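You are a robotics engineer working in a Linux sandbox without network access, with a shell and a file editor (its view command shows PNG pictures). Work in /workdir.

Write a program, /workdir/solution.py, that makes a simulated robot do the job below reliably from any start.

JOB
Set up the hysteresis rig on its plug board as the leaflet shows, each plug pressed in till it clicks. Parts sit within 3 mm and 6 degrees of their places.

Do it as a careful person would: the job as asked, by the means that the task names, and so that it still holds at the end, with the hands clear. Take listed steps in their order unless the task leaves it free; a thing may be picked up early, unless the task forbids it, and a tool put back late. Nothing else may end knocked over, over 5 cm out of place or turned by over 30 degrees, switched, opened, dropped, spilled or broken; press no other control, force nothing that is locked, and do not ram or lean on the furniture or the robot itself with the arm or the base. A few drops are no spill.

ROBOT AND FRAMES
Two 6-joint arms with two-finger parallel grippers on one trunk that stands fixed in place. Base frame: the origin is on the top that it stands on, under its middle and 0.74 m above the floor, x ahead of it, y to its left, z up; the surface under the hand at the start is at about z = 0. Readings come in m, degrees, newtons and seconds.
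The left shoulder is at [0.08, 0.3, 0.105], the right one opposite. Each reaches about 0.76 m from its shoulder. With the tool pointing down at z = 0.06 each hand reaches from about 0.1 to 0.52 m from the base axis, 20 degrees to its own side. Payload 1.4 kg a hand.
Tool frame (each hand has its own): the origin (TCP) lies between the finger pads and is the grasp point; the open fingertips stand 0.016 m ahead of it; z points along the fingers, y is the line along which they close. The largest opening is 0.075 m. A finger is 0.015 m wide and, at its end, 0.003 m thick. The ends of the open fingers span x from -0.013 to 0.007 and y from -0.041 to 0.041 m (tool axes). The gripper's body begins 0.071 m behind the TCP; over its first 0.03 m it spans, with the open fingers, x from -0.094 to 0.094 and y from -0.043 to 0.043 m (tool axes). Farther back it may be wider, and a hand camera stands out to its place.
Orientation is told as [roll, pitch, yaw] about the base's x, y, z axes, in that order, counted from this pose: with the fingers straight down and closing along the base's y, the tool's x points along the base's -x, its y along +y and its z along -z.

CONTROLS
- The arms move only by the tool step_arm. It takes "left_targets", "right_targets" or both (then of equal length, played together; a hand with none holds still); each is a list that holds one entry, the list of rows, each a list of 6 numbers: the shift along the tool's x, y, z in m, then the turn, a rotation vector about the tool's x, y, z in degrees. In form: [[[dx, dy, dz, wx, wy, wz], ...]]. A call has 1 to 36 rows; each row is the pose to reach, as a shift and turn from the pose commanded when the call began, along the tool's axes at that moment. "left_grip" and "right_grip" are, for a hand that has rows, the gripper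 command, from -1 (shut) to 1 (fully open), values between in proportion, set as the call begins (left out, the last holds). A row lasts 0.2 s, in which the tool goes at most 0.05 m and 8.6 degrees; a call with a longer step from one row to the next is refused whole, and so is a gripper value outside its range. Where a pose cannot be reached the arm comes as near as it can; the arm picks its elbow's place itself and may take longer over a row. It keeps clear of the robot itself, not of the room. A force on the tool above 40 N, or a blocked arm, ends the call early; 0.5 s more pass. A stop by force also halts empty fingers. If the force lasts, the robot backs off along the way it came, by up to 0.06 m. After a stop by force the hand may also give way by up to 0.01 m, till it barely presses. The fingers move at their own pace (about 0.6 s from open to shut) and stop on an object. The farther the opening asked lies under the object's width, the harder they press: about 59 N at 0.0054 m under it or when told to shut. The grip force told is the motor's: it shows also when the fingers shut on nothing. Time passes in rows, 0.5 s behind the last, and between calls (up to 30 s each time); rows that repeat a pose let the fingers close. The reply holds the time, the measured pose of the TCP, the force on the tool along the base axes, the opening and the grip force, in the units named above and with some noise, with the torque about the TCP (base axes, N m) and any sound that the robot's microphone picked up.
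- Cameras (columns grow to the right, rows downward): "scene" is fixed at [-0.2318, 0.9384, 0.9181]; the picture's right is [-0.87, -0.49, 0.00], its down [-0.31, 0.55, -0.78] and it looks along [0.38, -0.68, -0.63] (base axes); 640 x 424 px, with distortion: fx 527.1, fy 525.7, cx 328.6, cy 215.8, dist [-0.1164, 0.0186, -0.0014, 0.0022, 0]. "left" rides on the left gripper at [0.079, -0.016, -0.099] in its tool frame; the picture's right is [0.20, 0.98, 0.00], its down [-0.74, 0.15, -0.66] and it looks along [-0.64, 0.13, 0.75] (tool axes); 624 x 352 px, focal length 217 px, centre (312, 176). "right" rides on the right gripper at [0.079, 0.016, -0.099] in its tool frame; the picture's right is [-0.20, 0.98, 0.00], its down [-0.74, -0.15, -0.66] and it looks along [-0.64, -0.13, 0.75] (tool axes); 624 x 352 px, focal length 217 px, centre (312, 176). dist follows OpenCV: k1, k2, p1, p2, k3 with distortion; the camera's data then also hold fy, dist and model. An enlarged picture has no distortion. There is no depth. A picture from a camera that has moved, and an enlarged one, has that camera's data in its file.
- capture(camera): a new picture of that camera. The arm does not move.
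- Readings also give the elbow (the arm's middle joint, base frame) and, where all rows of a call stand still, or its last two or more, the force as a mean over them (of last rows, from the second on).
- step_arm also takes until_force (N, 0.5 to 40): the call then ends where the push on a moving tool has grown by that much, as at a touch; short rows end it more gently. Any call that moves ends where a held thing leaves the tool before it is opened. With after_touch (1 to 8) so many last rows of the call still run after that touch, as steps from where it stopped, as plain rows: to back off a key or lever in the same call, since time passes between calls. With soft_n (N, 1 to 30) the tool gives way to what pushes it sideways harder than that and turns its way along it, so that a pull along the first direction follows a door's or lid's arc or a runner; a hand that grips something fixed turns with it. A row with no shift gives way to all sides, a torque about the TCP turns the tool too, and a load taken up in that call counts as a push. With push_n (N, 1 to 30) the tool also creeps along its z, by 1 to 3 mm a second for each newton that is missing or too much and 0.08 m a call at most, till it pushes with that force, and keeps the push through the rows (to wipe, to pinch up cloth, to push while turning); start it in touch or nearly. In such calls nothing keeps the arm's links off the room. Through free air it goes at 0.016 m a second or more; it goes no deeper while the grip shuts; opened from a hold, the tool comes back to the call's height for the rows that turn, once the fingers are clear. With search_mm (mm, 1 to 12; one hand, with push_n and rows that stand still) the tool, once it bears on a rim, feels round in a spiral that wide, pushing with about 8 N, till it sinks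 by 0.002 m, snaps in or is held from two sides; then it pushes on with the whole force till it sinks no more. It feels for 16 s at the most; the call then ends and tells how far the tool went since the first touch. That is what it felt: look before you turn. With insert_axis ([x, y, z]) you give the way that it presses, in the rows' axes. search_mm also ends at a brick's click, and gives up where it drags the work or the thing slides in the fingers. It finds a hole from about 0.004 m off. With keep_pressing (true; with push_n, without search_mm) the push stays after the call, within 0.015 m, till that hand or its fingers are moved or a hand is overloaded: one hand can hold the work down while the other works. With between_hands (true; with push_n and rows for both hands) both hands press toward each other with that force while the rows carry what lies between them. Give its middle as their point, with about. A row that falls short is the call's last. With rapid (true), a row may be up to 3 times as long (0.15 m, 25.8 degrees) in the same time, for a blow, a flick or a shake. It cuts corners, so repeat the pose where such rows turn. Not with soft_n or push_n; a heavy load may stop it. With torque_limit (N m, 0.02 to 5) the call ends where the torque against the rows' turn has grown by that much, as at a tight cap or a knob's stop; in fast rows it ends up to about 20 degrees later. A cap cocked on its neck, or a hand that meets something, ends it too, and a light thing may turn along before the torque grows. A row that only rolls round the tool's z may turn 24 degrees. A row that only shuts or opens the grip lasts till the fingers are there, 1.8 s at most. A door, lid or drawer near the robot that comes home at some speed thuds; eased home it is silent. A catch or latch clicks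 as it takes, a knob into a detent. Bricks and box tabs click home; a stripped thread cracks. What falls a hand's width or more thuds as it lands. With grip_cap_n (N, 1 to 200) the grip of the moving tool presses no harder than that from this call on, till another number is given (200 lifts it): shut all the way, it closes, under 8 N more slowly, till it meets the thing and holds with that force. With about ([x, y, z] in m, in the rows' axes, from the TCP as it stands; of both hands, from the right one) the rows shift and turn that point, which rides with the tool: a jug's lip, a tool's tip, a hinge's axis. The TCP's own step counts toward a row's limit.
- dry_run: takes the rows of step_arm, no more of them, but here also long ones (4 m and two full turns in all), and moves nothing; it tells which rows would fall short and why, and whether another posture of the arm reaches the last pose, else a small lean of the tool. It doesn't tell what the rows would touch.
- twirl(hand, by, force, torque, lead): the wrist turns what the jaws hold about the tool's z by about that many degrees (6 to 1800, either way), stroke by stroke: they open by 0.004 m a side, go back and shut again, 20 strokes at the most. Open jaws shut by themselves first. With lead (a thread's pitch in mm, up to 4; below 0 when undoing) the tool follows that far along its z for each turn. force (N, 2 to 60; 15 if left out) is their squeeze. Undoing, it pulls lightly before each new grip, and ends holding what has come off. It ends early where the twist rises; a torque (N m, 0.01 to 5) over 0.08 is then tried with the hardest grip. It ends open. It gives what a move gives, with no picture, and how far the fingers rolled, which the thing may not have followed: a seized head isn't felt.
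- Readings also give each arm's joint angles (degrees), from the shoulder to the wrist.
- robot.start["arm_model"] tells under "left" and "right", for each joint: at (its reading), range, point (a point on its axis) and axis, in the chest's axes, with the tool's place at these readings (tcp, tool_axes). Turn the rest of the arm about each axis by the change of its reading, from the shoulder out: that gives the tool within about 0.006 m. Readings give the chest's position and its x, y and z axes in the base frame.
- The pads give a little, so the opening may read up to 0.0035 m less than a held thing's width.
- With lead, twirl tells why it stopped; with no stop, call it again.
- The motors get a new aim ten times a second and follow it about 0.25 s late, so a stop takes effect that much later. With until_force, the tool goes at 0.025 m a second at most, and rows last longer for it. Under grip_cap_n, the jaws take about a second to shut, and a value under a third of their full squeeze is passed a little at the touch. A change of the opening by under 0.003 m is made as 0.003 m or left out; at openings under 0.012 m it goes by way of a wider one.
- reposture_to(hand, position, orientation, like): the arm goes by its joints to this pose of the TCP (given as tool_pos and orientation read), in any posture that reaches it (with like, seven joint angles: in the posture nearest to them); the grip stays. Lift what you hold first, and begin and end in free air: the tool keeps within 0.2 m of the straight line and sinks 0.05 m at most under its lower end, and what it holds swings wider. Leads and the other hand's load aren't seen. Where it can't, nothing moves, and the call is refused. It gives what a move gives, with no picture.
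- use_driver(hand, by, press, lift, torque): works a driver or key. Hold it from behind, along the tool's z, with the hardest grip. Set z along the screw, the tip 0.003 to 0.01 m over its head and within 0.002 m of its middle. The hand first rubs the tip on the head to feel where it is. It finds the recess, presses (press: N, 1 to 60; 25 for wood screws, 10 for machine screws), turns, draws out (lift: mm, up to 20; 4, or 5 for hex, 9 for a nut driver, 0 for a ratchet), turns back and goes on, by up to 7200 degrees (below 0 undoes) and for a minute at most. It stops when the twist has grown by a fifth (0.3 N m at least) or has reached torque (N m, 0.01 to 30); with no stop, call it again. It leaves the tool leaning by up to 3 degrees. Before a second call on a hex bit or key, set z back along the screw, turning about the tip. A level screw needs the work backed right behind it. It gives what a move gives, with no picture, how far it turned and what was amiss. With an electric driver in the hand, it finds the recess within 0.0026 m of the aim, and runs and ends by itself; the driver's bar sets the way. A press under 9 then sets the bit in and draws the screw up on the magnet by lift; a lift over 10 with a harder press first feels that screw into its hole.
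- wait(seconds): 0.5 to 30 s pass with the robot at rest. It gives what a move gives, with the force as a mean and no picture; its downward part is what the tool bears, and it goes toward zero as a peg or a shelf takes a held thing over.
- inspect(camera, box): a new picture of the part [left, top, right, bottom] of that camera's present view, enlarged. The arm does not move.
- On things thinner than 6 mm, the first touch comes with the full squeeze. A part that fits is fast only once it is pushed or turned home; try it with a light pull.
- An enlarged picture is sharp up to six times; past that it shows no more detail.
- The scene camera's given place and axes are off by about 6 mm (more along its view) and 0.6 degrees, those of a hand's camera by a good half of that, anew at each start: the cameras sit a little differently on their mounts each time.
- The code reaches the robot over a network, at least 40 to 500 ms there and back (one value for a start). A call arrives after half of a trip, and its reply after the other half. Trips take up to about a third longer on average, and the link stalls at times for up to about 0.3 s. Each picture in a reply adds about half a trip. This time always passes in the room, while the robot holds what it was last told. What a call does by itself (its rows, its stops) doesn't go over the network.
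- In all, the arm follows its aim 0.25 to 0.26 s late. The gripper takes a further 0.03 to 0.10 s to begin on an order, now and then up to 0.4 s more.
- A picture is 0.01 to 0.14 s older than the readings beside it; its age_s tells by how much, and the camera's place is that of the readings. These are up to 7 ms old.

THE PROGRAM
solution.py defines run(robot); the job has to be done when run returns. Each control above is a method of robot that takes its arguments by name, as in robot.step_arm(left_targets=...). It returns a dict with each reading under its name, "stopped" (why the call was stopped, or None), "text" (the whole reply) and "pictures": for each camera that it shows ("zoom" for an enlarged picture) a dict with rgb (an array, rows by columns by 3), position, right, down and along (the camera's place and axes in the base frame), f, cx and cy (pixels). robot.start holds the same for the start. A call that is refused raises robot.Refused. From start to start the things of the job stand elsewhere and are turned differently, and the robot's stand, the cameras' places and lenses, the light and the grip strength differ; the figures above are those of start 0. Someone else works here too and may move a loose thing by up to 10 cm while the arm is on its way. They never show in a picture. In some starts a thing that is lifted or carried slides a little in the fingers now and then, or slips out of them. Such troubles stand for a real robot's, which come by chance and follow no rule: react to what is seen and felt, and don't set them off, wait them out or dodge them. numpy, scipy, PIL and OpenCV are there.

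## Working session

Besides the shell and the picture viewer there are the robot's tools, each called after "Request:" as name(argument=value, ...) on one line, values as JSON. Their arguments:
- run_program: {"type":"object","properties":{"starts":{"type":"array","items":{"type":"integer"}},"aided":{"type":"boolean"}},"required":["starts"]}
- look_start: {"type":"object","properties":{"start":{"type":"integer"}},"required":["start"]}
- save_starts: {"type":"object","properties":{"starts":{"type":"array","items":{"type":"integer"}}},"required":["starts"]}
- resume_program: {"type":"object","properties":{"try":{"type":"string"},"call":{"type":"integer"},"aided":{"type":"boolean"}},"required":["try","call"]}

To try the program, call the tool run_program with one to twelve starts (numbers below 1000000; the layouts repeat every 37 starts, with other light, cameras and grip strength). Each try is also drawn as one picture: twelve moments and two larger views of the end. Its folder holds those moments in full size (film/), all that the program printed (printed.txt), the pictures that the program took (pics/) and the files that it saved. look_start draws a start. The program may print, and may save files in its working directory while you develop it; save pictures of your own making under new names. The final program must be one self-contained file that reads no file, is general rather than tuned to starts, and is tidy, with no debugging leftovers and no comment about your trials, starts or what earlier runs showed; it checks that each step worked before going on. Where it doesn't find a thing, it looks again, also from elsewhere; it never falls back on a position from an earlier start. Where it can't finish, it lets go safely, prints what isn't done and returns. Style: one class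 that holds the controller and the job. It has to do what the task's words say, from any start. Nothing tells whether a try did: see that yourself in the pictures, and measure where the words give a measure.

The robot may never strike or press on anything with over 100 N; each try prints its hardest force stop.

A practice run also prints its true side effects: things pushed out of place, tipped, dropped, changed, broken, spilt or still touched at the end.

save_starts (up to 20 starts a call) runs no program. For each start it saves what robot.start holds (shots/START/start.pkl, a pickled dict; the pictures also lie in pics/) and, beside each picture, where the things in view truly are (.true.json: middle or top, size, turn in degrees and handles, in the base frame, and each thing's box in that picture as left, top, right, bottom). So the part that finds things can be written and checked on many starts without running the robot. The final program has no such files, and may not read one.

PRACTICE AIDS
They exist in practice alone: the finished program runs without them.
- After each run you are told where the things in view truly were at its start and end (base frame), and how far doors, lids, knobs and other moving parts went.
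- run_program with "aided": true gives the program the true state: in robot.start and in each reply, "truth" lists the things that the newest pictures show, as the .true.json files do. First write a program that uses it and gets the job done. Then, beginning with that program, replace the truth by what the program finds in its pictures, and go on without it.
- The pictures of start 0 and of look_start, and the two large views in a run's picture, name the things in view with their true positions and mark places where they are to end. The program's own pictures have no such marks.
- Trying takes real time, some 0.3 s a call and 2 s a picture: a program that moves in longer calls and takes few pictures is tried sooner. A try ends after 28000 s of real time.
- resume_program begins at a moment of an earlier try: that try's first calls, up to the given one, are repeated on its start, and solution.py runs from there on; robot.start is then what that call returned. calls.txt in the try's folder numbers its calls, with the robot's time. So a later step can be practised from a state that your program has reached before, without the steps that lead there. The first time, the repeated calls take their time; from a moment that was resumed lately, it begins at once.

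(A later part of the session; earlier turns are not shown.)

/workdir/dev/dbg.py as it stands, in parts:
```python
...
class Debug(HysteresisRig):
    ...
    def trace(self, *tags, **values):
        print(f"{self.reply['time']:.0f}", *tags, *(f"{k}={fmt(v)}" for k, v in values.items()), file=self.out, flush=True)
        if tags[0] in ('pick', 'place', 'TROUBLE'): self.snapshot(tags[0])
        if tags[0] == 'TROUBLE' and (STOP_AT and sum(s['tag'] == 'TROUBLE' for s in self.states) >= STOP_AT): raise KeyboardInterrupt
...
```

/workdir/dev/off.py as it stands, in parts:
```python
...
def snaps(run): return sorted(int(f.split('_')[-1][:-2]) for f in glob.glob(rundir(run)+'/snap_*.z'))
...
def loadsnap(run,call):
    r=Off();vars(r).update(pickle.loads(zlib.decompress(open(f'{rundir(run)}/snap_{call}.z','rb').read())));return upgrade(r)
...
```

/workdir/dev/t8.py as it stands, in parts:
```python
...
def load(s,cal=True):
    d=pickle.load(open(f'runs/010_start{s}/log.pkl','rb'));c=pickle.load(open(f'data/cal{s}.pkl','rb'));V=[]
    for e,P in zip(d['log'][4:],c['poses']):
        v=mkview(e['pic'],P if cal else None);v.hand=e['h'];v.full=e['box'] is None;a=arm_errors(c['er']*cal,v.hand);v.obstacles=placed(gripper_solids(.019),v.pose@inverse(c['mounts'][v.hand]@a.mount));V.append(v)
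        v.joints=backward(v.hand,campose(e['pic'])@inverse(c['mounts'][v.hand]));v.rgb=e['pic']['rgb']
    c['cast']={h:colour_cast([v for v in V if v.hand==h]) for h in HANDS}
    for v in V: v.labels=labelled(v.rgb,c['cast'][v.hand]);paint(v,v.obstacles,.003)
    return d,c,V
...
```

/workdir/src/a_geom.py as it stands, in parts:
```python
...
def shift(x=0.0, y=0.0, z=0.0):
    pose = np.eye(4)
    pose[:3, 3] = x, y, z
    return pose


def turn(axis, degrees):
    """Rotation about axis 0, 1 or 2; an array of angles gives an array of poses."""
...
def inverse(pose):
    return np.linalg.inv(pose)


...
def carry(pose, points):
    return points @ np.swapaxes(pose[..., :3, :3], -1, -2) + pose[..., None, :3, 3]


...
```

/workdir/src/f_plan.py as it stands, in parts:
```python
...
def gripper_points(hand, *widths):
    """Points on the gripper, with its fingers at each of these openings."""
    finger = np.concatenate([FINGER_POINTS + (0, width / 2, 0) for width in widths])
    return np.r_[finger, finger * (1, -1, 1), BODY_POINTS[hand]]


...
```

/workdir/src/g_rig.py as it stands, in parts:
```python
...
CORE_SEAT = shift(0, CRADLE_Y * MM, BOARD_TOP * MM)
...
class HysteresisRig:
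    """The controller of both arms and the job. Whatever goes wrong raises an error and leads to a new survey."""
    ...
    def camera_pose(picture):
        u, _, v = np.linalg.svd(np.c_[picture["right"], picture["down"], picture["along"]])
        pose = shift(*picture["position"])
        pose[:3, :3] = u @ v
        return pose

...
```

View /workdir/viz/f.png

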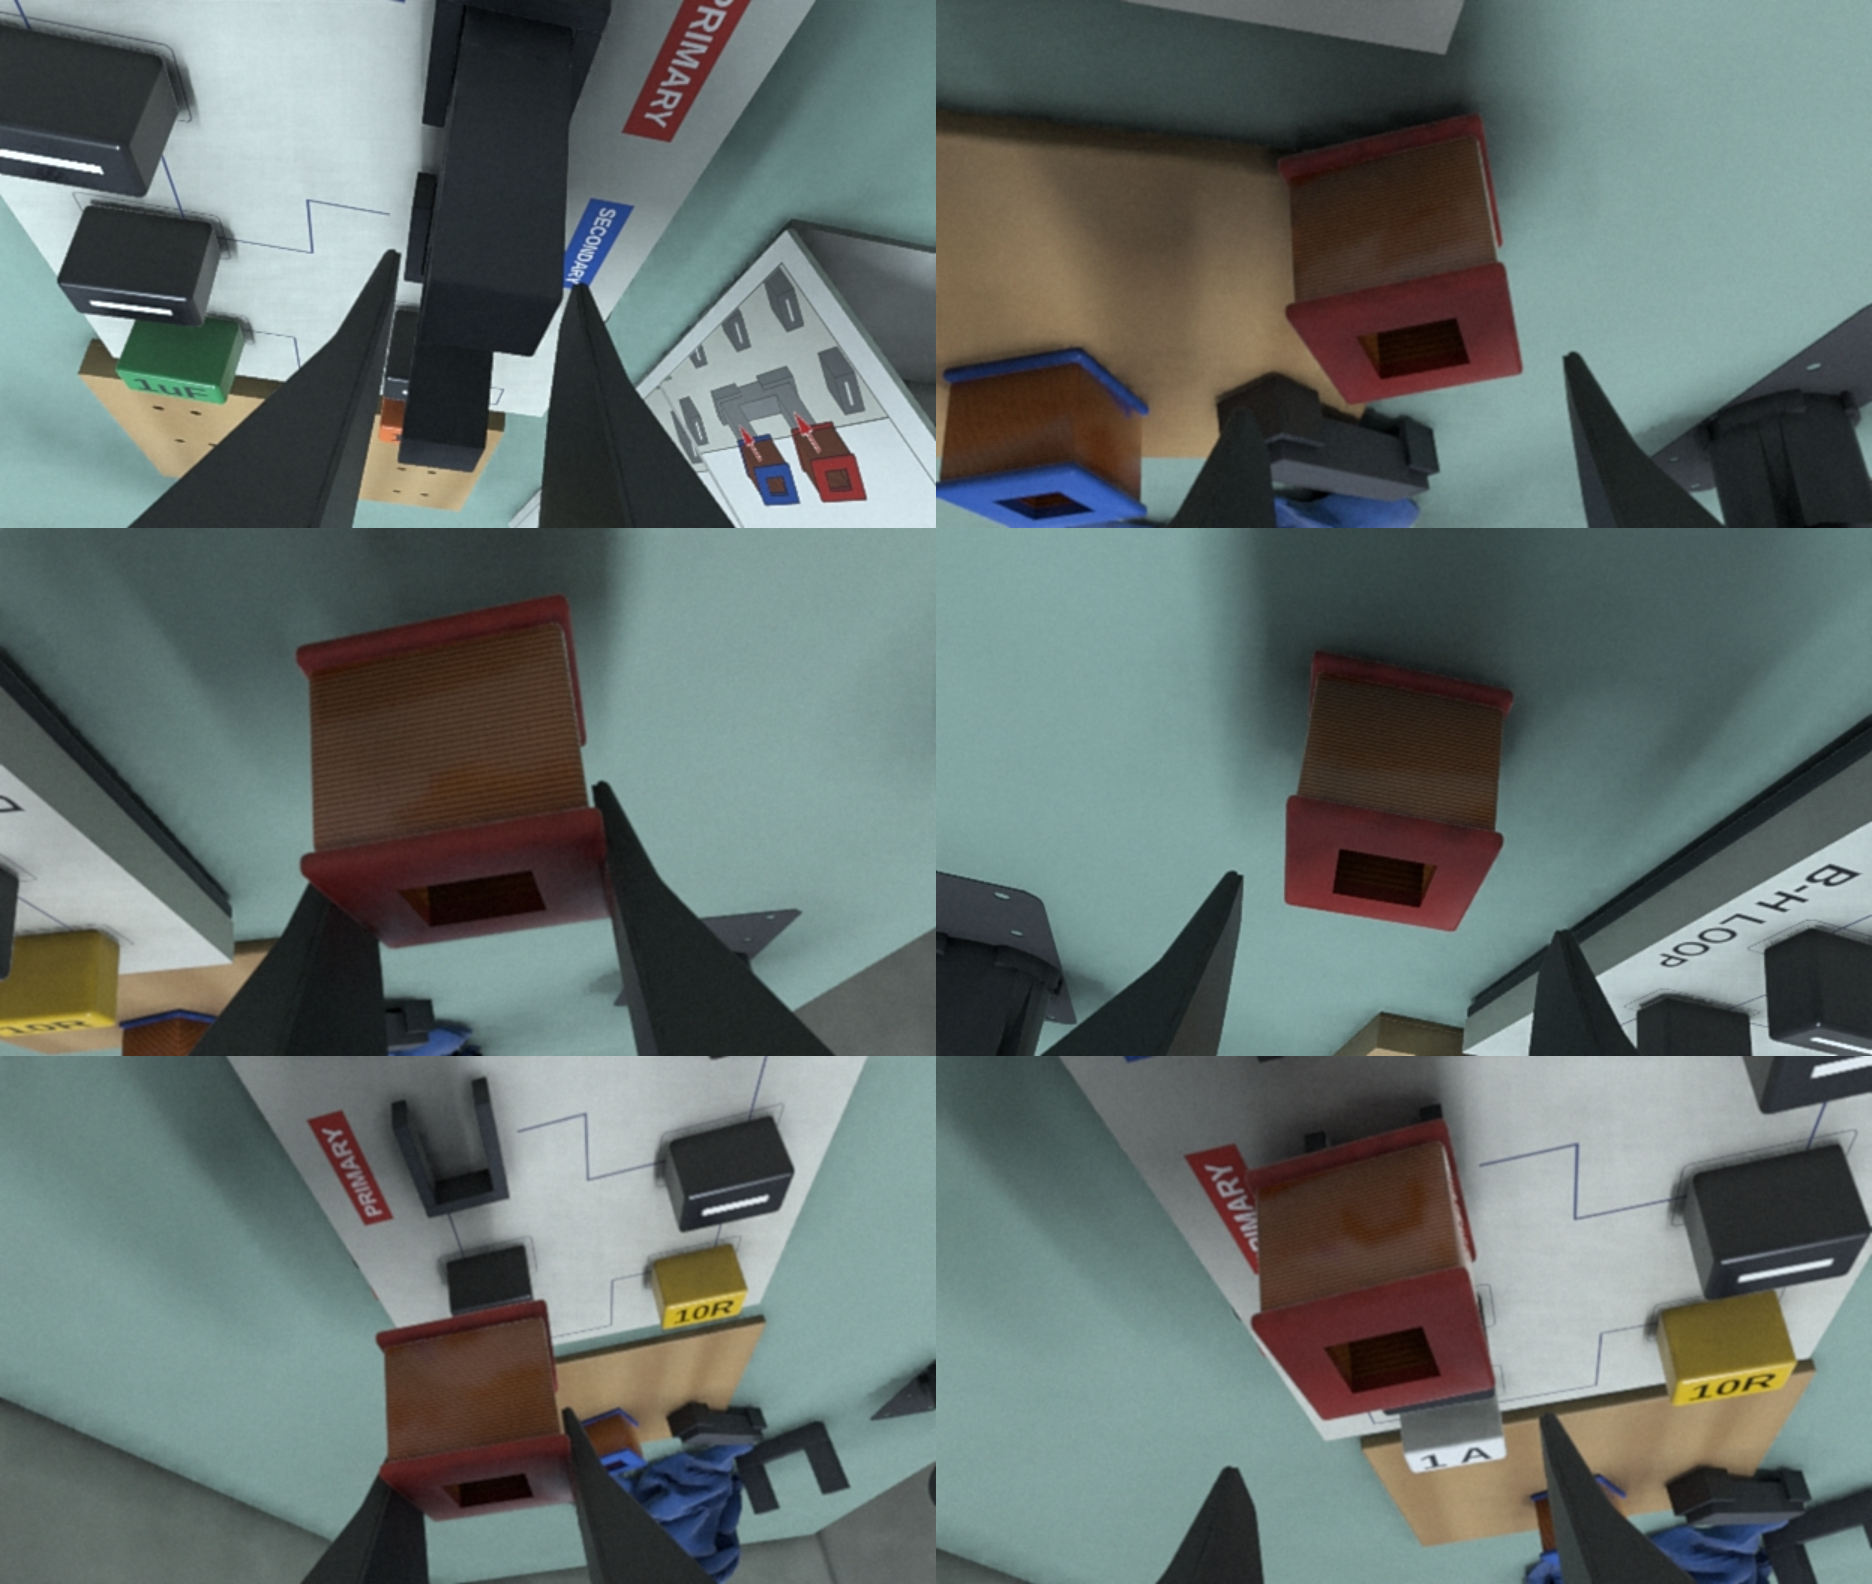

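View /workdir/viz/strip.png

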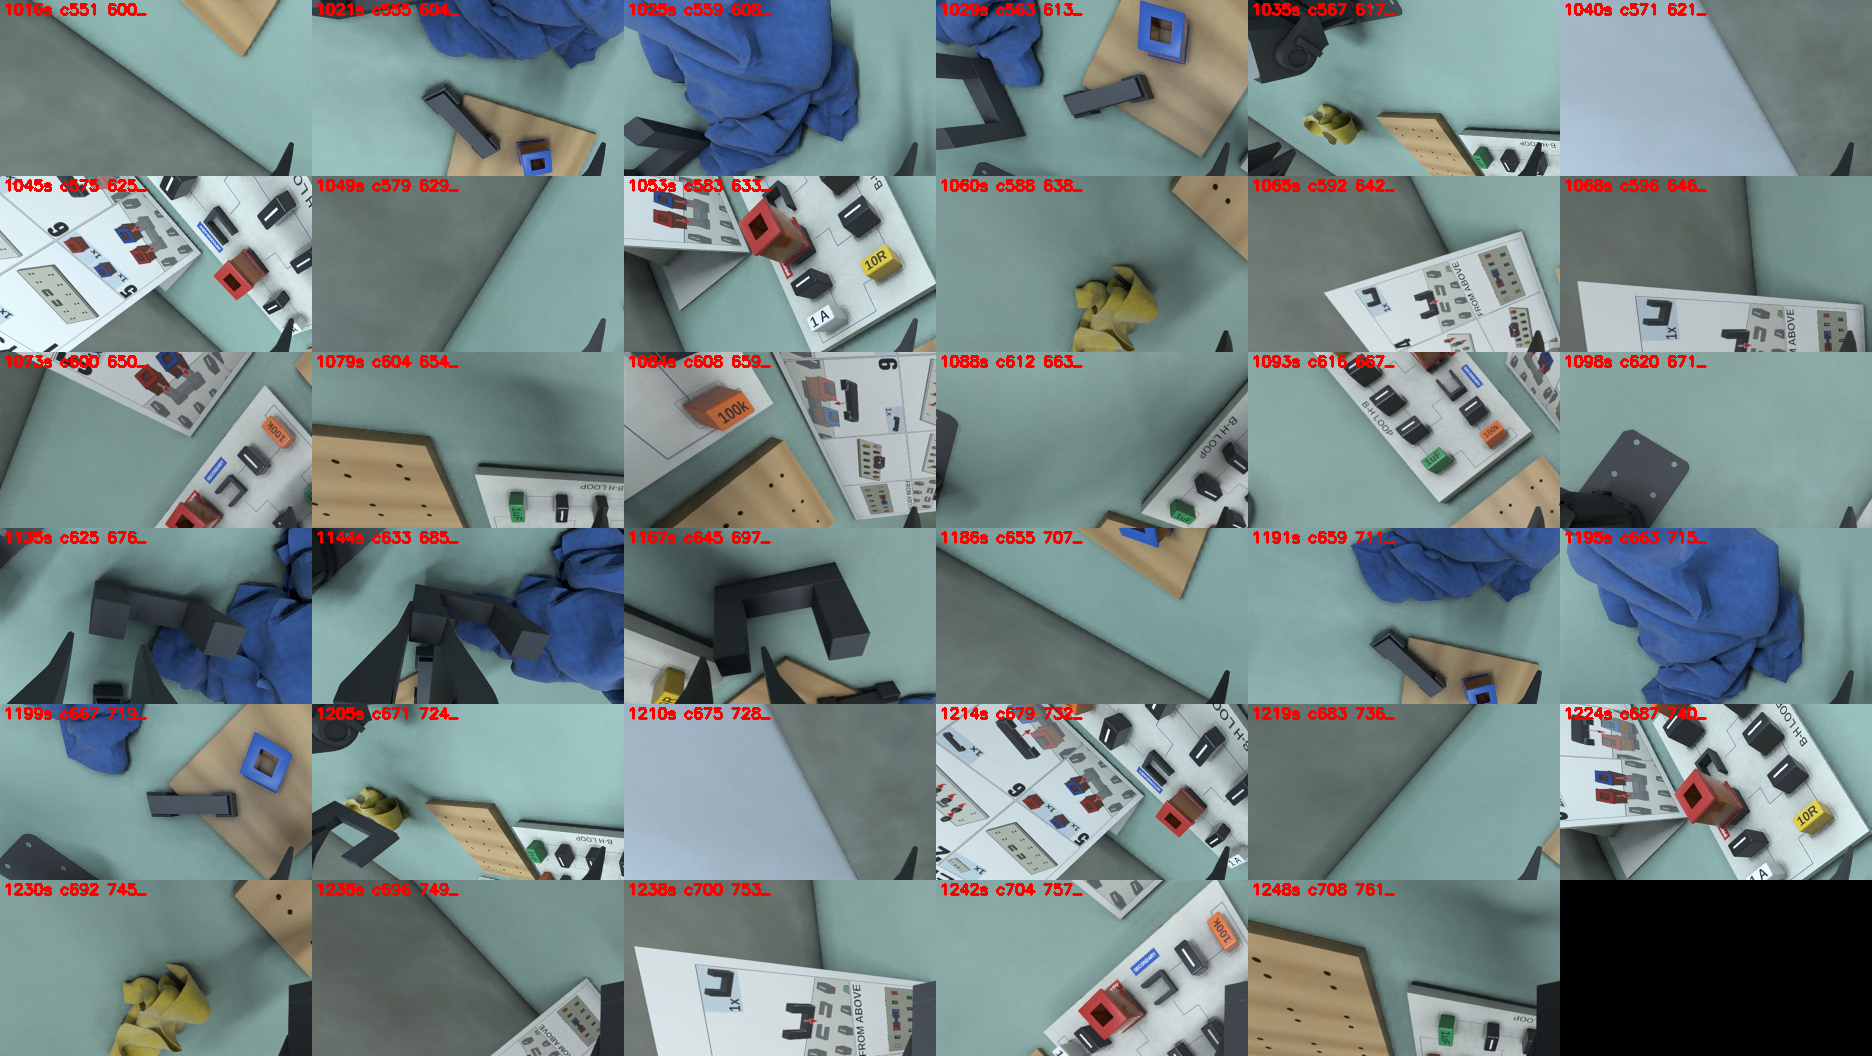

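```bash
cd /workdir; cat dev/dbg.py dev/resume.sh dev/build.sh; cat dev/off.py; cat dev/t21.py; cat dev/z6.py
```

```text
import pickle, time, traceback, zlib, base64
np.set_printoptions(suppress=True, linewidth=200, precision=1)
def dd(A, B): return np.r_[(B[:3,3]-A[:3,3])*1000, Rotation.from_matrix(B[:3,:3]@A[:3,:3].T).as_rotvec()/DEG]
def fmt(v):
    if isinstance(v, np.ndarray) and v.shape == (4, 4): return f"{(v[:3,3]*1000).round().astype(int)} z{v[:3,2]} x{v[:3,0]}"
    if isinstance(v, (float, np.floating)): return f"{v:.3g}"
    if isinstance(v, list): return str(np.array(v))
    return str(v)
class Counted:
    def __init__(self, robot): self.r, self.start, self.Refused, self.n = robot, robot.start, robot.Refused, 0
    def __getattr__(self, name):
        def call(**kw):
            reply = getattr(self.r, name)(**kw); self.n += 1; return reply
        return call
def upgrade(r):
    for p in r.parts: vars(p).setdefault('credit', CERTAIN if p.on else 0)
    for g in r.goals(): vars(g).setdefault('pokes', 0)
    r.parked = {h: widened(height_map(arm_solids(a, PARK * MIRROR[h], LOOKING)), 8 * MM) - 8 * MM for h, a in r.arms.items()}
    return r
RESUME = None
class Debug(HysteresisRig):
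    def __init__(self, robot):
        self.out = open('trace.txt', 'w'); self.views = []; self.states = []; robot = Counted(robot)
        if RESUME:
            vars(self).update(pickle.loads(zlib.decompress(base64.b85decode(RESUME)))); self.robot = robot; robot.n = self.calls; self.resumed = True; upgrade(self); self.snapshot('resume')
        else: HysteresisRig.__init__(self, robot); self.steps = self.steps[FIRST_STEP:]
    def save(self, tag):
        self.calls = self.robot.n
        d = {k: v for k, v in vars(self).items() if k not in ('robot', 'out', 'views', 'states', 'parked')}; d['reply'] = {k: v for k, v in self.reply.items() if k not in ('pictures', 'truth')}
        d['lens'] = {h: {**l, 'rgb': np.zeros(l['rgb'].shape, 'u1')} for h, l in self.lens.items()}
        open(f'snap_{self.calls}.z', 'wb').write(zlib.compress(pickle.dumps(d), 1)); print(f"{self.reply['time']:.0f} SNAP {self.calls} {tag}", file=self.out)
    def transfer(self, goals): self.save('transfer'); return HysteresisRig.transfer(self, goals)
    def insert(self, place, *a): self.place = place; self.save('insert'); return HysteresisRig.insert(self, place, *a)
    def survey(self):
        if vars(self).pop('resumed', False): return
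        self.save('survey'); return HysteresisRig.survey(self)
    def recover(self):
        if 'resumed' not in vars(self): HysteresisRig.recover(self)
    def trace(self, *tags, **values):
        print(f"{self.reply['time']:.0f}", *tags, *(f"{k}={fmt(v)}" for k, v in values.items()), file=self.out, flush=True)
        if tags[0] in ('pick', 'place', 'TROUBLE'): self.snapshot(tags[0])
        if tags[0] == 'TROUBLE' and (STOP_AT and sum(s['tag'] == 'TROUBLE' for s in self.states) >= STOP_AT): raise KeyboardInterrupt
    def snapshot(self, tag):
        self.states.append(dict(tag=tag, time=self.reply['time'], views=len(self.views), errors=self.errors, slabs=dict(self.slabs), mounts=self.mounts, cast=self.cast, joints=dict(self.joints), width=dict(self.width),
            parts=[dict(kind=p.kind, pose=p.pose, on=p.on, merit=p.merit, goal=next((i for i, g in enumerate(self.goals()) if g.part is p), None), held=bool(self.held and self.held.part is p)) for p in self.parts],
            held=self.held and {k: v for k, v in vars(self.held).items() if k != 'part'}, cloth=cv2.imencode('.png', (self.cloth*1000).astype('u1'))[1], shunned=list(self.shunned)))
    def trace_move(self, hand, rows, touching, options):
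        r = self.reply; extra = ' | '.join(l for l in r['text'].split('\n') if l and not l.startswith(('left_', 'right_', 'chest', 'time', 'left joints', 'right joints')))
        self.trace('  move', hand[0], rows, 'T'*touching, dd(self.aim[hand], self.read[hand]), 'F', np.array(r[hand+'_force']), f"w{self.width[hand]*1000:.1f}", r['stopped'] or '', extra[:200])
    def trace_view(self, view):
        view.index = len(self.views)
        if not view.whole and len(self.slabs): self.trace('  pict', view.index, view.hand[0], dd(self.aim[view.hand], self.read[view.hand]))
        self.views.append(dict(hand=view.hand, joints=view.joints, f=view.f, centre=view.centre, pose=view.pose, whole=view.whole, width=self.width[view.hand], tool=self.tool(view.hand), fits=[], time=self.reply['time'], state=len(self.states)))
    def trace_fit(self, view, kind, pose, found, obstacles, tag=''):
        self.views[view.index]['fits'].append(dict(kind=kind, before=pose, pose=found.pose, score=found.score, tag=tag, obstacles=[s.corners.astype('f4') for s in obstacles]))
        m = shift(*SHAPES[kind].middle) if kind in NAMES else inverse(pose) @ shift(*self.tool(view.hand)[:2, 3], pose[2, 3])
        self.trace(' fit', view.index, tag, kind, f"{found.score:.2f} n{found.count:.0f} c{found.share:.2f}", dd(pose @ m, found.pose @ m))
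    def trace_parts(self):
        self.trace('parts', *(f"{p.kind}{'^'*bool(p.on)}:{p.merit:.2f}{(middle_of(p)*1000).round().astype(int)}" for p in self.parts)); self.snapshot('parts')
STOP_AT = 4
FIRST_STEP = 0
def run(robot):
    rig = Debug(robot)
    try: globals().get('experiment', Debug.work)(rig)
    except KeyboardInterrupt: print('stopped for debugging')
    except Exception: traceback.print_exc(limit=-4); print(traceback.format_exc(), file=rig.out)
    finally:
        rig.snapshot('end'); rig.out.close(); pickle.dump(dict(views=rig.views, states=rig.states), open('log.pkl', 'wb'))
        print('done', sum(bool(g.home) for g in rig.goals()), 'cpu', round(time.process_time()))
#!/bin/bash
# resume.sh RUN CALL [STOP_AT] [experiment file]: builds a debug solution that starts from that snapshot
cd /workdir; bash dev/build.sh debug ${3:-2}
python - <<P
import base64
s=open('solution.py').read().replace('RESUME = None','RESUME = '+repr(base64.b85encode(open('runs/$1/snap_$2.z','rb').read())))
open('solution.py','w').write(s+'\n'+(open('$4').read() if '$4' else ''))
print(len(s))
P
#!/bin/bash
# usage: build.sh debug [STOP_AT] | final | files...
cd /workdir
if [ "$1" = debug ]; then cat src/[a-g]_*.py dev/dbg.py | sed "s/^STOP_AT = .*/STOP_AT = ${2:-4}/;s/^FIRST_STEP = .*/FIRST_STEP = ${3:-0}/" > solution.py
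elif [ "$1" = final ]; then cat src/[a-g]_*.py | sed '/#D$/d' > solution.py
else cat "$@" > solution.py; fi
python -c "import ast;ast.parse(open('solution.py').read())"; python -m pyflakes solution.py 2>/dev/null | head
exec(open('/workdir/dev/rl.py').read())
import zlib,io
NAMES=dict(NAMES,**{k:k for k in PART_COUNTS})
class Off(HysteresisRig):
    def __init__(self): pass
    def trace(self,*a,**k): pass
    trace_move=trace_view=trace_fit=trace_parts=trace
def snaps(run): return sorted(int(f.split('_')[-1][:-2]) for f in glob.glob(rundir(run)+'/snap_*.z'))
def upgrade(r):
    for p in r.parts: vars(p).setdefault('credit', CERTAIN if p.on else 0)
    for g in r.goals(): vars(g).setdefault('pokes', 0)
    r.parked = {h: widened(height_map(arm_solids(a, PARK * MIRROR[h], LOOKING)), 8 * MM) - 8 * MM for h, a in r.arms.items()}
    return r
def loadsnap(run,call):
    r=Off();vars(r).update(pickle.loads(zlib.decompress(open(f'{rundir(run)}/snap_{call}.z','rb').read())));return upgrade(r)
def first_snap(run,kind):
    """the first transfer snapshot at which this kind is picked"""
    last=None
    for l in open(rundir(run)+'/trace.txt'):
        w=l.split()
        if len(w)>3 and w[1]=='SNAP' and w[3]=='transfer': last=int(w[2])
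        if len(w)>2 and w[1]=='pick' and w[2]==kind: return last
exec(open('/workdir/dev/off.py').read())
# drop a part at random and see whether there is a plan
kind=sys.argv[1];rng=np.random.default_rng(int(sys.argv[2]));runs=['035_start0','035_start1','035_start3','037_start9','037_start10','037_start13','037_start15','037_start18','037_start8','034_start2','034_start6']
for it in range(int(sys.argv[3])):
    run=runs[it%len(runs)];c=first_snap(run,kind)
    if c is None: continue
    r=loadsnap(run,c);r.shunned=[];r.stations={};part=next(p for p in r.loose_parts() if p.kind==kind);goal=next(g for g in r.goals() if g.kind==kind and not g.part)
    a,b=middle_of(part),(r.slabs['board']@goal.pose)[:3,3];h=r.heights(part);sh=SHAPES[kind]
    while True:
        up=rng.choice([1,2,3,4,5] if kind in SOCKETS else [0,1,4,5] if kind in('core','yoke') else [0,2,3,4,5])
        pose=turn(2,rng.uniform(0,360))@UPRIGHTS[up]@shift(*-sh.middle);pose[:2,3]+=(a+rng.random()*(b-a))[:2]+rng.normal(0,.03,2)
        pts=carry(pose,sh.skin);cells=((pts[:,:2]-MAP_LOW)/MM).astype(int);g=np.maximum(h,r.cloth)[cells[:,0],cells[:,1]]
        if np.ptp(g)<1e-4 and g[0]<.027: pose[2,3]+=g[0]-pts[:,2].min();break
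    part.pose,part.on=pose,None;t=time.time();near=clearance(carry(pose,sh.skin)[carry(pose,sh.skin)[:,2]>g[0]+.006],solids_of({},r.standing(part))).min()
    try: p=r.best_plan([goal]);res=f'{p.cost:.1f} {p.hand[0]}' if p else 'NONE'
    except RuntimeError as e: res='NONE'
    print(run[-7:],kind,'up',up,(middle_of(part)*1000).round().astype(int),f'near {min(near,.03)*1000:.0f}',res,f'{time.time()-t:.0f}s',flush=True)
# compares take/goal costs between the planner of run 047 and the present one on recorded snapshots
exec(open('/workdir/dev/off.py').read())
import re,collections
new=handling_costs
G=dict(globals());src=open('/workdir/old/src_047/f_plan.py').read()
exec(src[src.index('def handling_costs'):src.index('def camera_dip')],G);old=G['handling_costs']
stat=collections.defaultdict(list)
for d in sorted(sum((glob.glob(f'/workdir/runs/{p}*') for p in sys.argv[1:]),[])):
    run=os.path.basename(d);last=None
    for l in open(d+'/trace.txt'):
        w=l.split()
        if len(w)>3 and w[1]=='SNAP' and w[3]=='transfer': last=int(w[2])
        if len(w)>2 and w[1]=='pick':
            tool=np.array([float(x) for x in re.search(r'tool=\[([^\]]*)\]',l).group(1).split()])/1000
            r=loadsnap(run,last);r.shunned=[]
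            p=min((p for p in r.loose_parts() if p.kind==w[2]),key=lambda p:np.linalg.norm(middle_of(p)-tool))
            m=r.maps(p);goal=next(g for g in r.goals() if g.kind==p.kind and not g.part)
            res=[]
            for f in (old,new):
                handling_costs=f
                take=np.hstack([r.place_costs(m,h,p.kind,GRASPS[p.kind],[p],FINGER_GAPS[2])[0] for h in HANDS])
                put=np.hstack([r.place_costs(m,h,p.kind,GRASPS[p.kind],r.places_for(p,goal,m,0)).min(0) for h in HANDS])
                res.append((np.isfinite(take).sum(),take.min(),np.isfinite(put).sum(),put.min()))
            a,b=res;stat[p.kind].append((b[0]/max(a[0],1),b[2]/max(a[2],1)))
            if not(b[1]<a[1]+0.3 and b[3]<a[3]+0.3) or b[0]<.6*a[0] or b[2]<.6*a[2]: print(run,last,p.kind,np.round(a,2),np.round(b,2),flush=True)
for k,v in stat.items(): print(k,len(v),np.mean(v,0).round(2),np.min(v,0).round(2))
```

```bash
cd /workdir; cat src/a_geom.py; sed -n '700,720p' runs/051_start396373/calls.txt; cat runs/051_start628730/printed.txt | head -5; tail -3 runs/051_start628730/calls.txt
```

```text
"""Sets up the hysteresis rig on its plug board.

Poses are 4 x 4 matrices in the table's frame, in metres; shapes are written in millimetres and angles in degrees.
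"""
import itertools
from types import SimpleNamespace as Record

import cv2
import numpy as np
from scipy.spatial import ConvexHull
from scipy.spatial.transform import Rotation
from scipy.special import logsumexp

MM = 1e-3
DEG = np.pi / 180
HANDS = ("left", "right")
SIDE = {"left": 1, "right": -1}
OTHER = {"left": "right", "right": "left"}


# ---------------------------------------------------------------- poses

def shift(x=0.0, y=0.0, z=0.0):
    pose = np.eye(4)
    pose[:3, 3] = x, y, z
    return pose


def turn(axis, degrees):
    """Rotation about axis 0, 1 or 2; an array of angles gives an array of poses."""
    angle = np.asarray(degrees, float) * DEG
    pose = np.zeros(angle.shape + (4, 4))
    i, j = (axis + 1) % 3, (axis + 2) % 3
    pose[..., axis, axis] = pose[..., 3, 3] = 1
    pose[..., i, i] = pose[..., j, j] = np.cos(angle)
    pose[..., j, i] = np.sin(angle)
    pose[..., i, j] = -np.sin(angle)
    return pose


def inverse(pose):
    return np.linalg.inv(pose)


def pose_of(twist):
    """Pose from a shift and a rotation vector."""
    pose = shift(*twist[:3])
    pose[:3, :3] = cv2.Rodrigues(np.array(twist[3:], float))[0]
    return pose


def twist_of(pose):
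    return np.r_[pose[:3, 3], Rotation.from_matrix(pose[:3, :3]).as_rotvec()]


def apart(a, b):
    """Distance and angle between two poses."""
    twist = twist_of(inverse(a) @ b)
    return np.linalg.norm(twist[:3]), np.linalg.norm(twist[3:]) / DEG


def carry(pose, points):
    return points @ np.swapaxes(pose[..., :3, :3], -1, -2) + pose[..., None, :3, 3]


def unit(vectors):
    return vectors / (np.linalg.norm(vectors, axis=-1, keepdims=True) + 1e-12)


def stiffness(millimetres, degrees):
    """Information matrix of a pose from its standard deviations, given for all axes or for each."""
    return np.diag(np.r_[np.ones(3) * millimetres * MM, np.ones(3) * degrees * DEG] ** -2.0)


def loosened(information, slack):
    """What is left of a measurement's information when its viewpoint has this slack (an information matrix)."""
    return information - information @ np.linalg.solve(information + slack, information)


DOWN = turn(1, 180)


# ---------------------------------------------------------------- the arms

UPPER_ARM, FOREARM, FOREARM_BEND, WRIST, HAND, CRANK = 0.264, 0.2523, 13.77, 0.0739, 0.1666, 0.043
JOINT_LOW = np.array([-100, -85, 8, -88, -88, -118.0])
JOINT_HIGH = np.array([100, 110, 170, 88, 88, 118.0])
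LINK_MASSES = ((1, 1.2, 0.13), (2, 1.0, 0.125), (3, 0.45, 0.06), (4, 0.4, 0.03), (5, 0.7, 0.075))


def arm_root(hand):
    return np.array([0.06, 0.3 * SIDE[hand], 0.105])


def link_poses(hand, joints):
    """Poses of the six links and of the tool."""
    q = np.moveaxis(np.asarray(joints, float), -1, 0)
    steps = (shift(*arm_root(hand)) @ turn(2, q[0]), shift(x=0.02) @ turn(1, q[1]),
             shift(z=UPPER_ARM) @ turn(1, q[2] - FOREARM_BEND), shift(z=FOREARM) @ turn(1, q[3] + FOREARM_BEND),
             shift(z=WRIST) @ turn(0, q[4]), turn(2, -q[5]), shift(CRANK, 0, HAND))
    return list(itertools.accumulate(steps, np.matmul))


def forward(hand, joints):
    return link_poses(hand, joints)[-1]


def backward(hand, tool):
    """Joint angles for one tool pose or many; NaN where the arm is too short."""
    wrist = tool[..., :3, 3] - HAND * tool[..., :3, 2] - CRANK * tool[..., :3, 0] - arm_root(hand)
    swing = np.arctan2(wrist[..., 1], wrist[..., 0]) / DEG
    local = turn(2, -swing) @ tool
    lean = -np.arcsin(np.clip(local[..., 1, 2], -1, 1)) / DEG
    pitch = np.arctan2(local[..., 0, 2], local[..., 2, 2]) % (2 * np.pi)
    rest = turn(0, -lean) @ turn(1, -pitch / DEG) @ local
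    roll = -np.arctan2(rest[..., 1, 0], rest[..., 0, 0]) / DEG
    out = np.hypot(wrist[..., 0], wrist[..., 1]) - 0.02 - WRIST * np.sin(pitch)
    up = wrist[..., 2] - WRIST * np.cos(pitch)
    cosine = (out ** 2 + up ** 2 - UPPER_ARM ** 2 - FOREARM ** 2) / (2 * UPPER_ARM * FOREARM)
    bend = np.arccos(np.where(abs(cosine) < 1, cosine, np.nan))
    shoulder = (np.arctan2(out, up) - np.arctan2(FOREARM * np.sin(bend), UPPER_ARM + FOREARM * np.cos(bend))) / DEG
    elbow = bend / DEG + FOREARM_BEND
    return np.stack([swing, shoulder, elbow, pitch / DEG - shoulder - elbow, lean, roll], -1)


def joint_room(joints):
    """Degrees left to the nearest joint limit; a nearly straight elbow counts as one."""
    room = np.minimum(joints - JOINT_LOW, JOINT_HIGH - joints)
    room[..., 2] = np.minimum(room[..., 2], joints[..., 2] - FOREARM_BEND - 14)
    return np.nan_to_num(room.min(-1), nan=-99)


def gravity_torques(hand, joints):
    links = link_poses(hand, joints)
    torques = np.zeros(np.shape(joints))
    for joint, column in ((1, 1), (2, 1), (3, 1), (4, 0)):
        axis = links[joint][..., :3, column]
        for link, mass, along in LINK_MASSES[joint - 1:]:
            lever = links[link][..., :3, 3] + along * links[link][..., :3, 2] - links[joint][..., :3, 3]
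            torques[..., joint] += 9.81 * mass * (axis[..., 1] * lever[..., 0] - axis[..., 0] * lever[..., 1])
    return torques


700 1238.4 s inspect
701 1238.7 s inspect
702 1239.1 s capture
703 1242.3 s step_arm
704 1242.5 s inspect
705 1242.9 s inspect
706 1243.2 s capture
707 1248.1 s step_arm
708 1248.3 s inspect
709 1248.7 s inspect
710 1249.0 s capture
711 1253.7 s step_arm
712 1254.6 s step_arm
713 1258.1 s step_arm
714 1260.3 s step_arm
715 1260.5 s inspect
716 1260.8 s inspect
717 1261.2 s capture
718 1265.2 s step_arm
719 1265.5 s inspect
720 1265.8 s inspect
Looking again: stopped in row 11 (left hand): the held thing left the tool; the commanded pose is now the measured one
Looking again: there was no way to bring the ferrite yoke
Looking again: there was no way to bring the ferrite yoke
Looking again: there was no way to bring the ferrite yoke
Looking again: there was no way to bring the ferrite yoke
1661 2629.5 s step_arm
1662 2630.9 s step_arm
1663 2634.5 s step_arm
```

```bash
cd /workdir; export OMP_NUM_THREADS=1; cat dev/rl.py; python - <<'E'
exec(open('/workdir/dev/off.py').read())
import json
j=json.load(open('runs/051_start396373/pics/512_zoom.json'))
cam=HysteresisRig.camera_pose(j)
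r=loadsnap('050_start145',snaps('050_start145')[1])
tool=cam@inverse(r.mounts['left'])
core=shift(.375,-.05)@turn(2,-90)@CORE_SEAT
print('tool in core frame',np.round(inverse(core)@tool,3))
p=carry(inverse(core)@tool,gripper_points('left',.019))
ins=(abs(p[:,0])>.024)&(abs(p[:,0])<.044)&(p[:,2]<.07)
print('finger points beside a leg (x,y,z mm):\n',(p[ins]*1000).round())
E
for f in runs/0{41,42,47,49,50}_*/trace.txt; do grep -A3 "placed core" $f | grep -m1 move | awk -v f=$f '{print f,$0}' | cut -c1-140; done
```

```text
# run-log helpers: load(run) -> log with views (rgb, pose, fits)
exec(open('/workdir/dev/lib.py').read())
def rundir(run): return sorted(glob.glob(f'/workdir/runs/{run}*'))[0] if not os.path.isdir(f'/workdir/runs/{run}') else f'/workdir/runs/{run}'
def loadrun(run):
    d=rundir(run);L=pickle.load(open(d+'/log.pkl','rb'))
    files=sorted((f for f in glob.glob(d+'/pics/*.png') if not os.path.basename(f).startswith('000')),key=lambda f:int(os.path.basename(f).split('_')[0]))
    for v,f in zip(L['views'][::-1],files[::-1]): v['file']=f
    return L
def getview(L,k):
    e=L['views'][k];rgb=cv2.imread(e['file'])[...,::-1].copy();st=next((s for s in L['states'] if s['cast'].get(e['hand']) is not None),None)
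    v=Record(hand=e['hand'],joints=e['joints'],rgb=rgb,f=e['f'],centre=e['centre'],whole=e['whole'],pose=e['pose'],image=cv2.GaussianBlur(rgb,(0,0),.6),blurred=cv2.GaussianBlur(rgb,(0,0),1.8),carried=gripper_solids(e['width']),tool=e['tool'],fits=e['fits'],width=e['width'])
    v.obstacles=placed(v.carried,e['tool']);v.labels=labelled(rgb,st['cast'][e['hand']] if st else np.ones(3));paint(v,v.obstacles,MM)
    v.pale=np.where(v.labels==LABEL['dark'],labelled(rgb,st['cast'][e['hand']] if st else np.ones(3),2),v.labels)
    for f in v.fits: f['solids']=[convex(c) for c in f['obstacles']]
    return v
def overlay(v,S=2,gamma=.7):
    im=cv2.resize((255*(v.rgb[...,::-1]/255.)**gamma).astype('u1'),None,fx=S,fy=S,interpolation=cv2.INTER_CUBIC)
    for fi in v.fits:
        f=features(v,SHAPES[fi['kind']],fi['pose'],fi['solids']+v.obstacles);px,_=project(v,carry(inverse(v.pose)@fi['pose'],f.point))
        for p,k in zip(px,f.kind): cv2.circle(im,tuple(np.round(((p+.5)*S-.5)*16).astype(int)),16,[(255,0,255),(255,255,0),(0,255,0),(0,0,255)][int(k)],-1,cv2.LINE_AA,4)
    return im
tool in core frame [[-0.94 -0.02  0.35 -0.03]
 [-0.04  1.   -0.05  0.  ]
 [-0.35 -0.06 -0.94  0.07]
 [ 0.    0.    0.    1.  ]]
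finger points beside a leg (x,y,z mm):
 [[-30.  12.  47.]
 [-30.  15.  46.]
 [-29.  19.  61.]
 [-37.  13.  65.]
 [-26.  14.  68.]
 [-34.  13.  56.]
 [-25.  13.  57.]
 [-38.  20.  67.]
 [-36.  19.  61.]
 [-26.  16.  51.]
 [-31.  14.  64.]
 [-30.  -6.  48.]
 [-30.  -9.  48.]
 [-29. -11.  63.]
 [-37.  -6.  66.]
 [-26.  -5.  70.]
 [-33.  -6.  57.]
 [-24.  -6.  58.]
 [-37. -12.  69.]
 [-35. -11.  63.]
 [-25. -10.  52.]
 [-31.  -5.  65.]]
runs/041_start11/trace.txt 858   move l 11  [ 2.   2.4  0.3  0.3 -0.3  0.1] F [ 2.9 -0.7  0.3] w56.8  
runs/041_start15/trace.txt 1080   move l 14  [ 1.8 -4.6 -3.6 -0.6  0.   0.4] F [ 1.5 -0.5  1.8] w56.8  
runs/041_start17/trace.txt 691   move l 27  [ 4.2  0.3 -2.9 -0.3 -0.6 -0.7] F [1.3 0.9 1.6] w18.7  
runs/041_start23/trace.txt 1287   move l 14  [-1.1 -1.4  0.5 -0.2  0.4 -0.2] F [2.3 0.4 1.3] w56.8  
runs/041_start4/trace.txt 1024   move l 23  [ 0.9 -1.7  0.5 -0.4 -0.2 -1. ] F [ 1.4 -0.6  1.1] w56.7  
runs/041_start5/trace.txt 761   move l 14  [ 1.8 -0.3  1.2 -0.1 -0.1 -0.3] F [ 4.6 -0.3 -0.3] w56.7  
runs/041_start7/trace.txt 1429   move l 24  [ 2.  -3.1 -0.  -0.5 -0.3 -0.6] F [ 0.6 -2.3 -0.1] w56.8  
runs/041_start8/trace.txt 1078   move l 13  [-1.1 -0.6 -1.4 -0.1  0.4  0.3] F [ 3.2 -0.9  0.4] w56.8  
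runs/042_start41/trace.txt 1039   move l 23  [ 1.9 -1.8 -0.6 -0.3 -0.3 -0.4] F [ 4.  -0.4  1.1] w56.7  
runs/042_start45/trace.txt 751   move l 14  [-0.4  0.3 -0.4  0.1  0.4  0.4] F [ 2.1 -1.4  0.8] w56.7  
runs/042_start50/trace.txt 658   move r 21  [ 1.8 -0.9 -0.2  0.2 -0.5  0.3] F [ 0.9 -1.1  1.2] w18.5  
runs/042_start51/trace.txt 1148   move l 14  [-1.4 -0.8  0.1  0.1  0.3  0.2] F [ 0.   0.2 -1.5] w18.6  
runs/042_start56/trace.txt 797   move l 12  [-0.5 -1.8 -0.4 -0.1  0.5  0.3] F [ 2.6 -0.3  2.1] w56.8  
runs/042_start58/trace.txt 826   move l 24  [ 2.1  2.   1.   0.2 -0.2 -0.6] F [ 0.4 -1.   0.8] w56.7  
runs/042_start60/trace.txt 740   move l 14  [ 0.9 -0.6 -0.9 -0.5  0.3  0.1] F [ 1.3 -1.3  0.5] w56.5  
runs/042_start61/trace.txt 655   move l 14  [-0.7 -1.8 -0.5 -0.6  0.1  0.1] F [ 1.2 -0.6  0.5] w56.7  
runs/047_start101/trace.txt 780   move l 16  [-0.9 -0.1 -1.  -0.4 -0.   0.2] F [ 2.  -0.8  1.1] w56.7  
runs/047_start54/trace.txt 689   move l 21  [ 1.5 -0.8  0.7 -0.  -0.3 -0.5] F [0.7 0.1 1.8] w56.9  
runs/047_start63/trace.txt 866   move l 14  [ 0.8 -1.5  0.6 -0.1 -0.2  0.3] F [ 2.4 -1.2  0.2] w56.6  
runs/047_start64/trace.txt 844   move l 16  [-0.9 -0.4 -1.2 -0.2 -0.1  0.4] F [ 2.  -0.9  1.8] w56.9  
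runs/047_start65/trace.txt 901   move r 22  [ 1.2 -0.2 -4.1  0.6 -0.6  0.3] F [ 1.2 -1.4  1.5] w18.6  
runs/047_start66/trace.txt 1025   move l 20  [ 1.7 -1.9 -2.3 -0.4 -0.2 -0.8] F [ 0.8 -2.2  0.9] w56.7  
runs/047_start68/trace.txt 819   move l 12  [-0.7  0.   0.  -0.2  0.3  0.1] F [2.4 0.1 0.5] w56.7  
runs/047_start69/trace.txt 921   move l 11  [-2.1 -2.4 -0.4 -0.7 -0.2  0.1] F [-2.4  0.9 -0.9] w56.7  
runs/047_start72/trace.txt 799   move l 20  [ 0.1 -1.5 -0.2 -0.2 -0.1 -0.3] F [ 3.6 -1.6 -0.3] w56.7  
runs/047_start88/trace.txt 1172   move l 12  [ 0.7  0.2 -0.4 -0.2 -0.1  0.2] F [-1.   0.5 -0.2] w56.8  
runs/047_start95/trace.txt 816   move l 26  [ 0.8 -0.1 -0.4 -0.1 -0.  -0.5] F [0.8 0.3 1.8] w56.8  
runs/049_start103/trace.txt 579   move l 20  [ 1.3 -0.9 -1.1 -0.5 -0.4 -0.3] F [ 2.3 -2.4  0.6] w56.8  
runs/049_start105/trace.txt 780   move l 12  [-1.6 -0.9 -1.8 -0.3  0.3  0.3] F [ 2.8 -0.5  1.4] w56.8  
runs/049_start132/trace.txt 725   move l 24  [ 2.5  2.4  2.6  0.4 -0.7 -0.7] F [ 1.4 -1.4  1.1] w56.7  
runs/049_start78/trace.txt 1325   move r 23  [ 1.1  0.6 -4.   0.5 -0.4  0.1] F [-0.9  1.9 -1.7] w18.8  
runs/049_start81/trace.txt 1242   move l 13  [ 2.7 -1.4 -0.2  0.2 -0.3 -0.4] F [ 2.6  1.1 -0.2] w56.7  
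runs/049_start82/trace.txt 1224   move l 14  [-1.   0.5 -1.4 -0.   0.2  0.5] F [ 2.1 -0.8  0.9] w56.8  
runs/049_start83/trace.txt 1140   move l 12  [ 2.6  2.4  4.   0.8 -1.   0.2] F [-1.  -0.9  0.6] w56.8  
runs/049_start92/trace.txt 736   move l 14  [ 2.   2.   2.   0.2 -0.6 -0.3] F [-3.5 -0.8 -0.4] w56.8  
runs/050_start118/trace.txt 956   move l 12  [ 1.8  1.8  1.   0.1 -0.4 -0.4] F [3.2 1.  0.4] w56.8  
runs/050_start119/trace.txt 788   move l 14  [ 0.7 -0.9  0.8 -0.1 -0.   0.2] F [ 0.9 -0.3  0.4] w56.7  
runs/050_start121/trace.txt 785   move r 23  [ 0.   0.1 -0.3  0.1 -0.5  0.1] F [-1.3  1.6 -2.5] w18.6  
runs/050_start124/trace.txt 802   move r 22  [ 1.4 -0.9  0.4 -0.  -0.4  0.5] F [ 2.3 -2.7  1.5] w18.6  
runs/050_start125/trace.txt 1092   move l 14  [ 0.7  0.2 -0.6  0.2  0.  -0.1] F [-0.1 -0.5 -0.2] w18.6  
runs/050_start126/trace.txt 1032   move r 22  [ 0.3  0.8 -0.5  0.  -0.6  0.2] F [ 1.1 -1.9  1.8] w18.8  
runs/050_start145/trace.txt 962   move l 19  [ 1.5  0.2  1.7  0.1 -0.2 -0.4] F [0.7 0.9 1.3] w56.7  
runs/050_start74/trace.txt 794   move l 14  [-1.1 -0.1  2.  -0.5  0.3  0.4] F [ 1.4 -0.8  1.5] w56.7  
runs/050_start75/trace.txt 766   move l 25  [ 6.3 -4.2 -2.2 -0.9 -0.7 -0.5] F [ 0.3  0.3 -0.5] w56.8  
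runs/050_start76/trace.txt 1069   move l 23  [ 0.3  0.2  2.5 -0.1  0.1 -0.7] F [ 0.8  0.  -0.7] w56.8  
runs/050_start77/trace.txt 678   move l 16  [ 3.  -1.6 -0.2 -0.5 -0.3 -0.6] F [ 2.8 -0.9  1.1] w56.8  
runs/050_start79/trace.txt 866   move l 14  [ 1.  -0.8  0.  -0.1 -0.2 -0.9] F [ 2.5 -0.1  0. ] w56.8  
```

```bash
cd /workdir; export OMP_NUM_THREADS=1
python - <<'E'
import glob,re,numpy as np
rows=[]
for f in glob.glob('runs/04[1279]_*/trace.txt')+glob.glob('runs/050_*/trace.txt'):
    cur=None
    for l in open(f):
        w=l.split()
        if len(w)>2 and w[1]=='place': cur=w[2] if 'goal=True' in l else None
        if len(w)>2 and w[1]=='pick': cur=None
        if cur in('red','blue','yoke') and len(w)>5 and w[1]=='fit' and w[3]=='core':
            rows.append((float(w[4]),int(w[5][1:]),float(w[6][1:]),cur,f[5:17],w[2]))
rows.sort();print(len(rows));print(*rows[:25],sep='\n')
a=np.array([r[:3] for r in rows]);print(np.percentile(a,[0,1,5,50],axis=0))
print(*sorted(rows,key=lambda r:r[2])[:12],sep='\n')
E
sed -n '/^def colour_share/,/^def /p;/^def refit/,/^def /p' src/c_vision.py
```

```text
481
(0.0, 0, 0.0, 'yoke', '041_start11/', '193')
(0.0, 0, 0.0, 'yoke', '041_start17/', '194')
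(0.0, 0, 0.0, 'yoke', '041_start17/', '195')
(0.0, 0, 0.0, 'yoke', '049_start132', '181')
(0.0, 0, 0.0, 'yoke', '049_start132', '182')
(0.0, 0, 0.0, 'yoke', '049_start92/', '225')
(0.0, 0, 0.0, 'yoke', '050_start121', '167')
(0.0, 0, 0.0, 'yoke', '050_start126', '194')
(0.0, 0, 0.0, 'yoke', '050_start126', '195')
(0.0, 0, 0.0, 'yoke', '050_start145', '191')
(0.0, 0, 0.0, 'yoke', '050_start145', '192')
(0.0, 0, 0.0, 'yoke', '050_start76/', '317')
(0.0, 0, 0.0, 'yoke', '050_start76/', '318')
(0.0, 0, 0.0, 'yoke', '050_start77/', '169')
(0.0, 0, 0.0, 'yoke', '050_start79/', '178')
(0.0, 0, 0.0, 'yoke', '050_start79/', '179')
(0.0, 0, 1.0, 'yoke', '042_start58/', '237')
(0.0, 0, 1.0, 'yoke', '047_start54/', '185')
(0.2, 3, 0.0, 'yoke', '050_start75/', '178')
(0.22, 2, 1.0, 'yoke', '047_start101', '170')
(0.23, 5, 0.0, 'yoke', '050_start121', '166')
(0.26, 4, 0.0, 'yoke', '047_start65/', '257')
(0.27, 5, 0.0, 'yoke', '050_start77/', '170')
(0.3, 6, 0.0, 'yoke', '047_start65/', '256')
(0.31, 3, 1.0, 'yoke', '050_start118', '191')
[[ 0.    0.    0.  ]
 [ 0.    0.    0.  ]
 [ 0.31  4.    0.  ]
 [ 0.69 49.    1.  ]]
(0.0, 0, 0.0, 'yoke', '041_start11/', '193')
(0.0, 0, 0.0, 'yoke', '041_start17/', '194')
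(0.0, 0, 0.0, 'yoke', '041_start17/', '195')
(0.0, 0, 0.0, 'yoke', '049_start132', '181')
(0.0, 0, 0.0, 'yoke', '049_start132', '182')
(0.0, 0, 0.0, 'yoke', '049_start92/', '225')
(0.0, 0, 0.0, 'yoke', '050_start121', '167')
(0.0, 0, 0.0, 'yoke', '050_start126', '194')
(0.0, 0, 0.0, 'yoke', '050_start126', '195')
(0.0, 0, 0.0, 'yoke', '050_start145', '191')
(0.0, 0, 0.0, 'yoke', '050_start145', '192')
(0.0, 0, 0.0, 'yoke', '050_start76/', '317')
def colour_share(views, shape, pose, obstacles):
    """How much of the shape's visible surface has the shape's colour, and on how many points that rests."""
    points, own, count = carry(pose, shape.inner), 0, 0
    for view in views:
        labels = labels_at(view, project(view, carry(inverse(view.pose), points))[0])
        seen = (labels != LABEL["unseen"]) & ~hidden(view.pose[:3, 3], points, obstacles)
        seen &= ~hidden(view.pose[:3, 3], points, placed(shape.solids, pose), short=6 * MM)
        own, count = own + (labels[seen] == shape.colours[0]).sum(), count + seen.sum()
    return own / max(count, 1), count


def refit(view, shape, pose, frame, millimetres, degrees, obstacles, rng):
def refit(view, shape, pose, frame, millimetres, degrees, obstacles, rng):
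    """The best fit in one view near a pose that is known to so much along and about the frame's axes."""
    view, local = lit_for(view, shape), inverse(frame) @ pose
    information = stiffness(millimetres, degrees)
    prior = adjoint(local).T @ information @ adjoint(local)
    reach = np.clip(1.5 * np.max(millimetres), 2, 6)

    def merit(trial):
        """The fewer edges show, the likelier they are to fit somewhere else by chance."""
        step = twist_of(inverse(pose) @ trial.pose)
        return trial.score - (0.002 + 0.5 / (trials[0].count + 10)) * step @ prior @ step

    trials = [fit([view], shape, pose, prior, (reach, 0.6 * reach, 1.5, 1), obstacles)]
    while len(trials) < (6 if max(map(merit, trials)) > 0.6 else 30):
        start = frame @ pose_of(rng.normal(0, 1.1, 6) * np.diag(information) ** -0.5) @ local
        trials.append(fit([view], shape, start, prior, (min(reach, 3), 2, 1.5, 1), obstacles, anchor=pose))
    found = max(trials, key=merit)
    found.share = colour_share([view], shape, found.pose, obstacles)[0]
    found.merit = merit(found) + 0.3 * found.share
    return found
```

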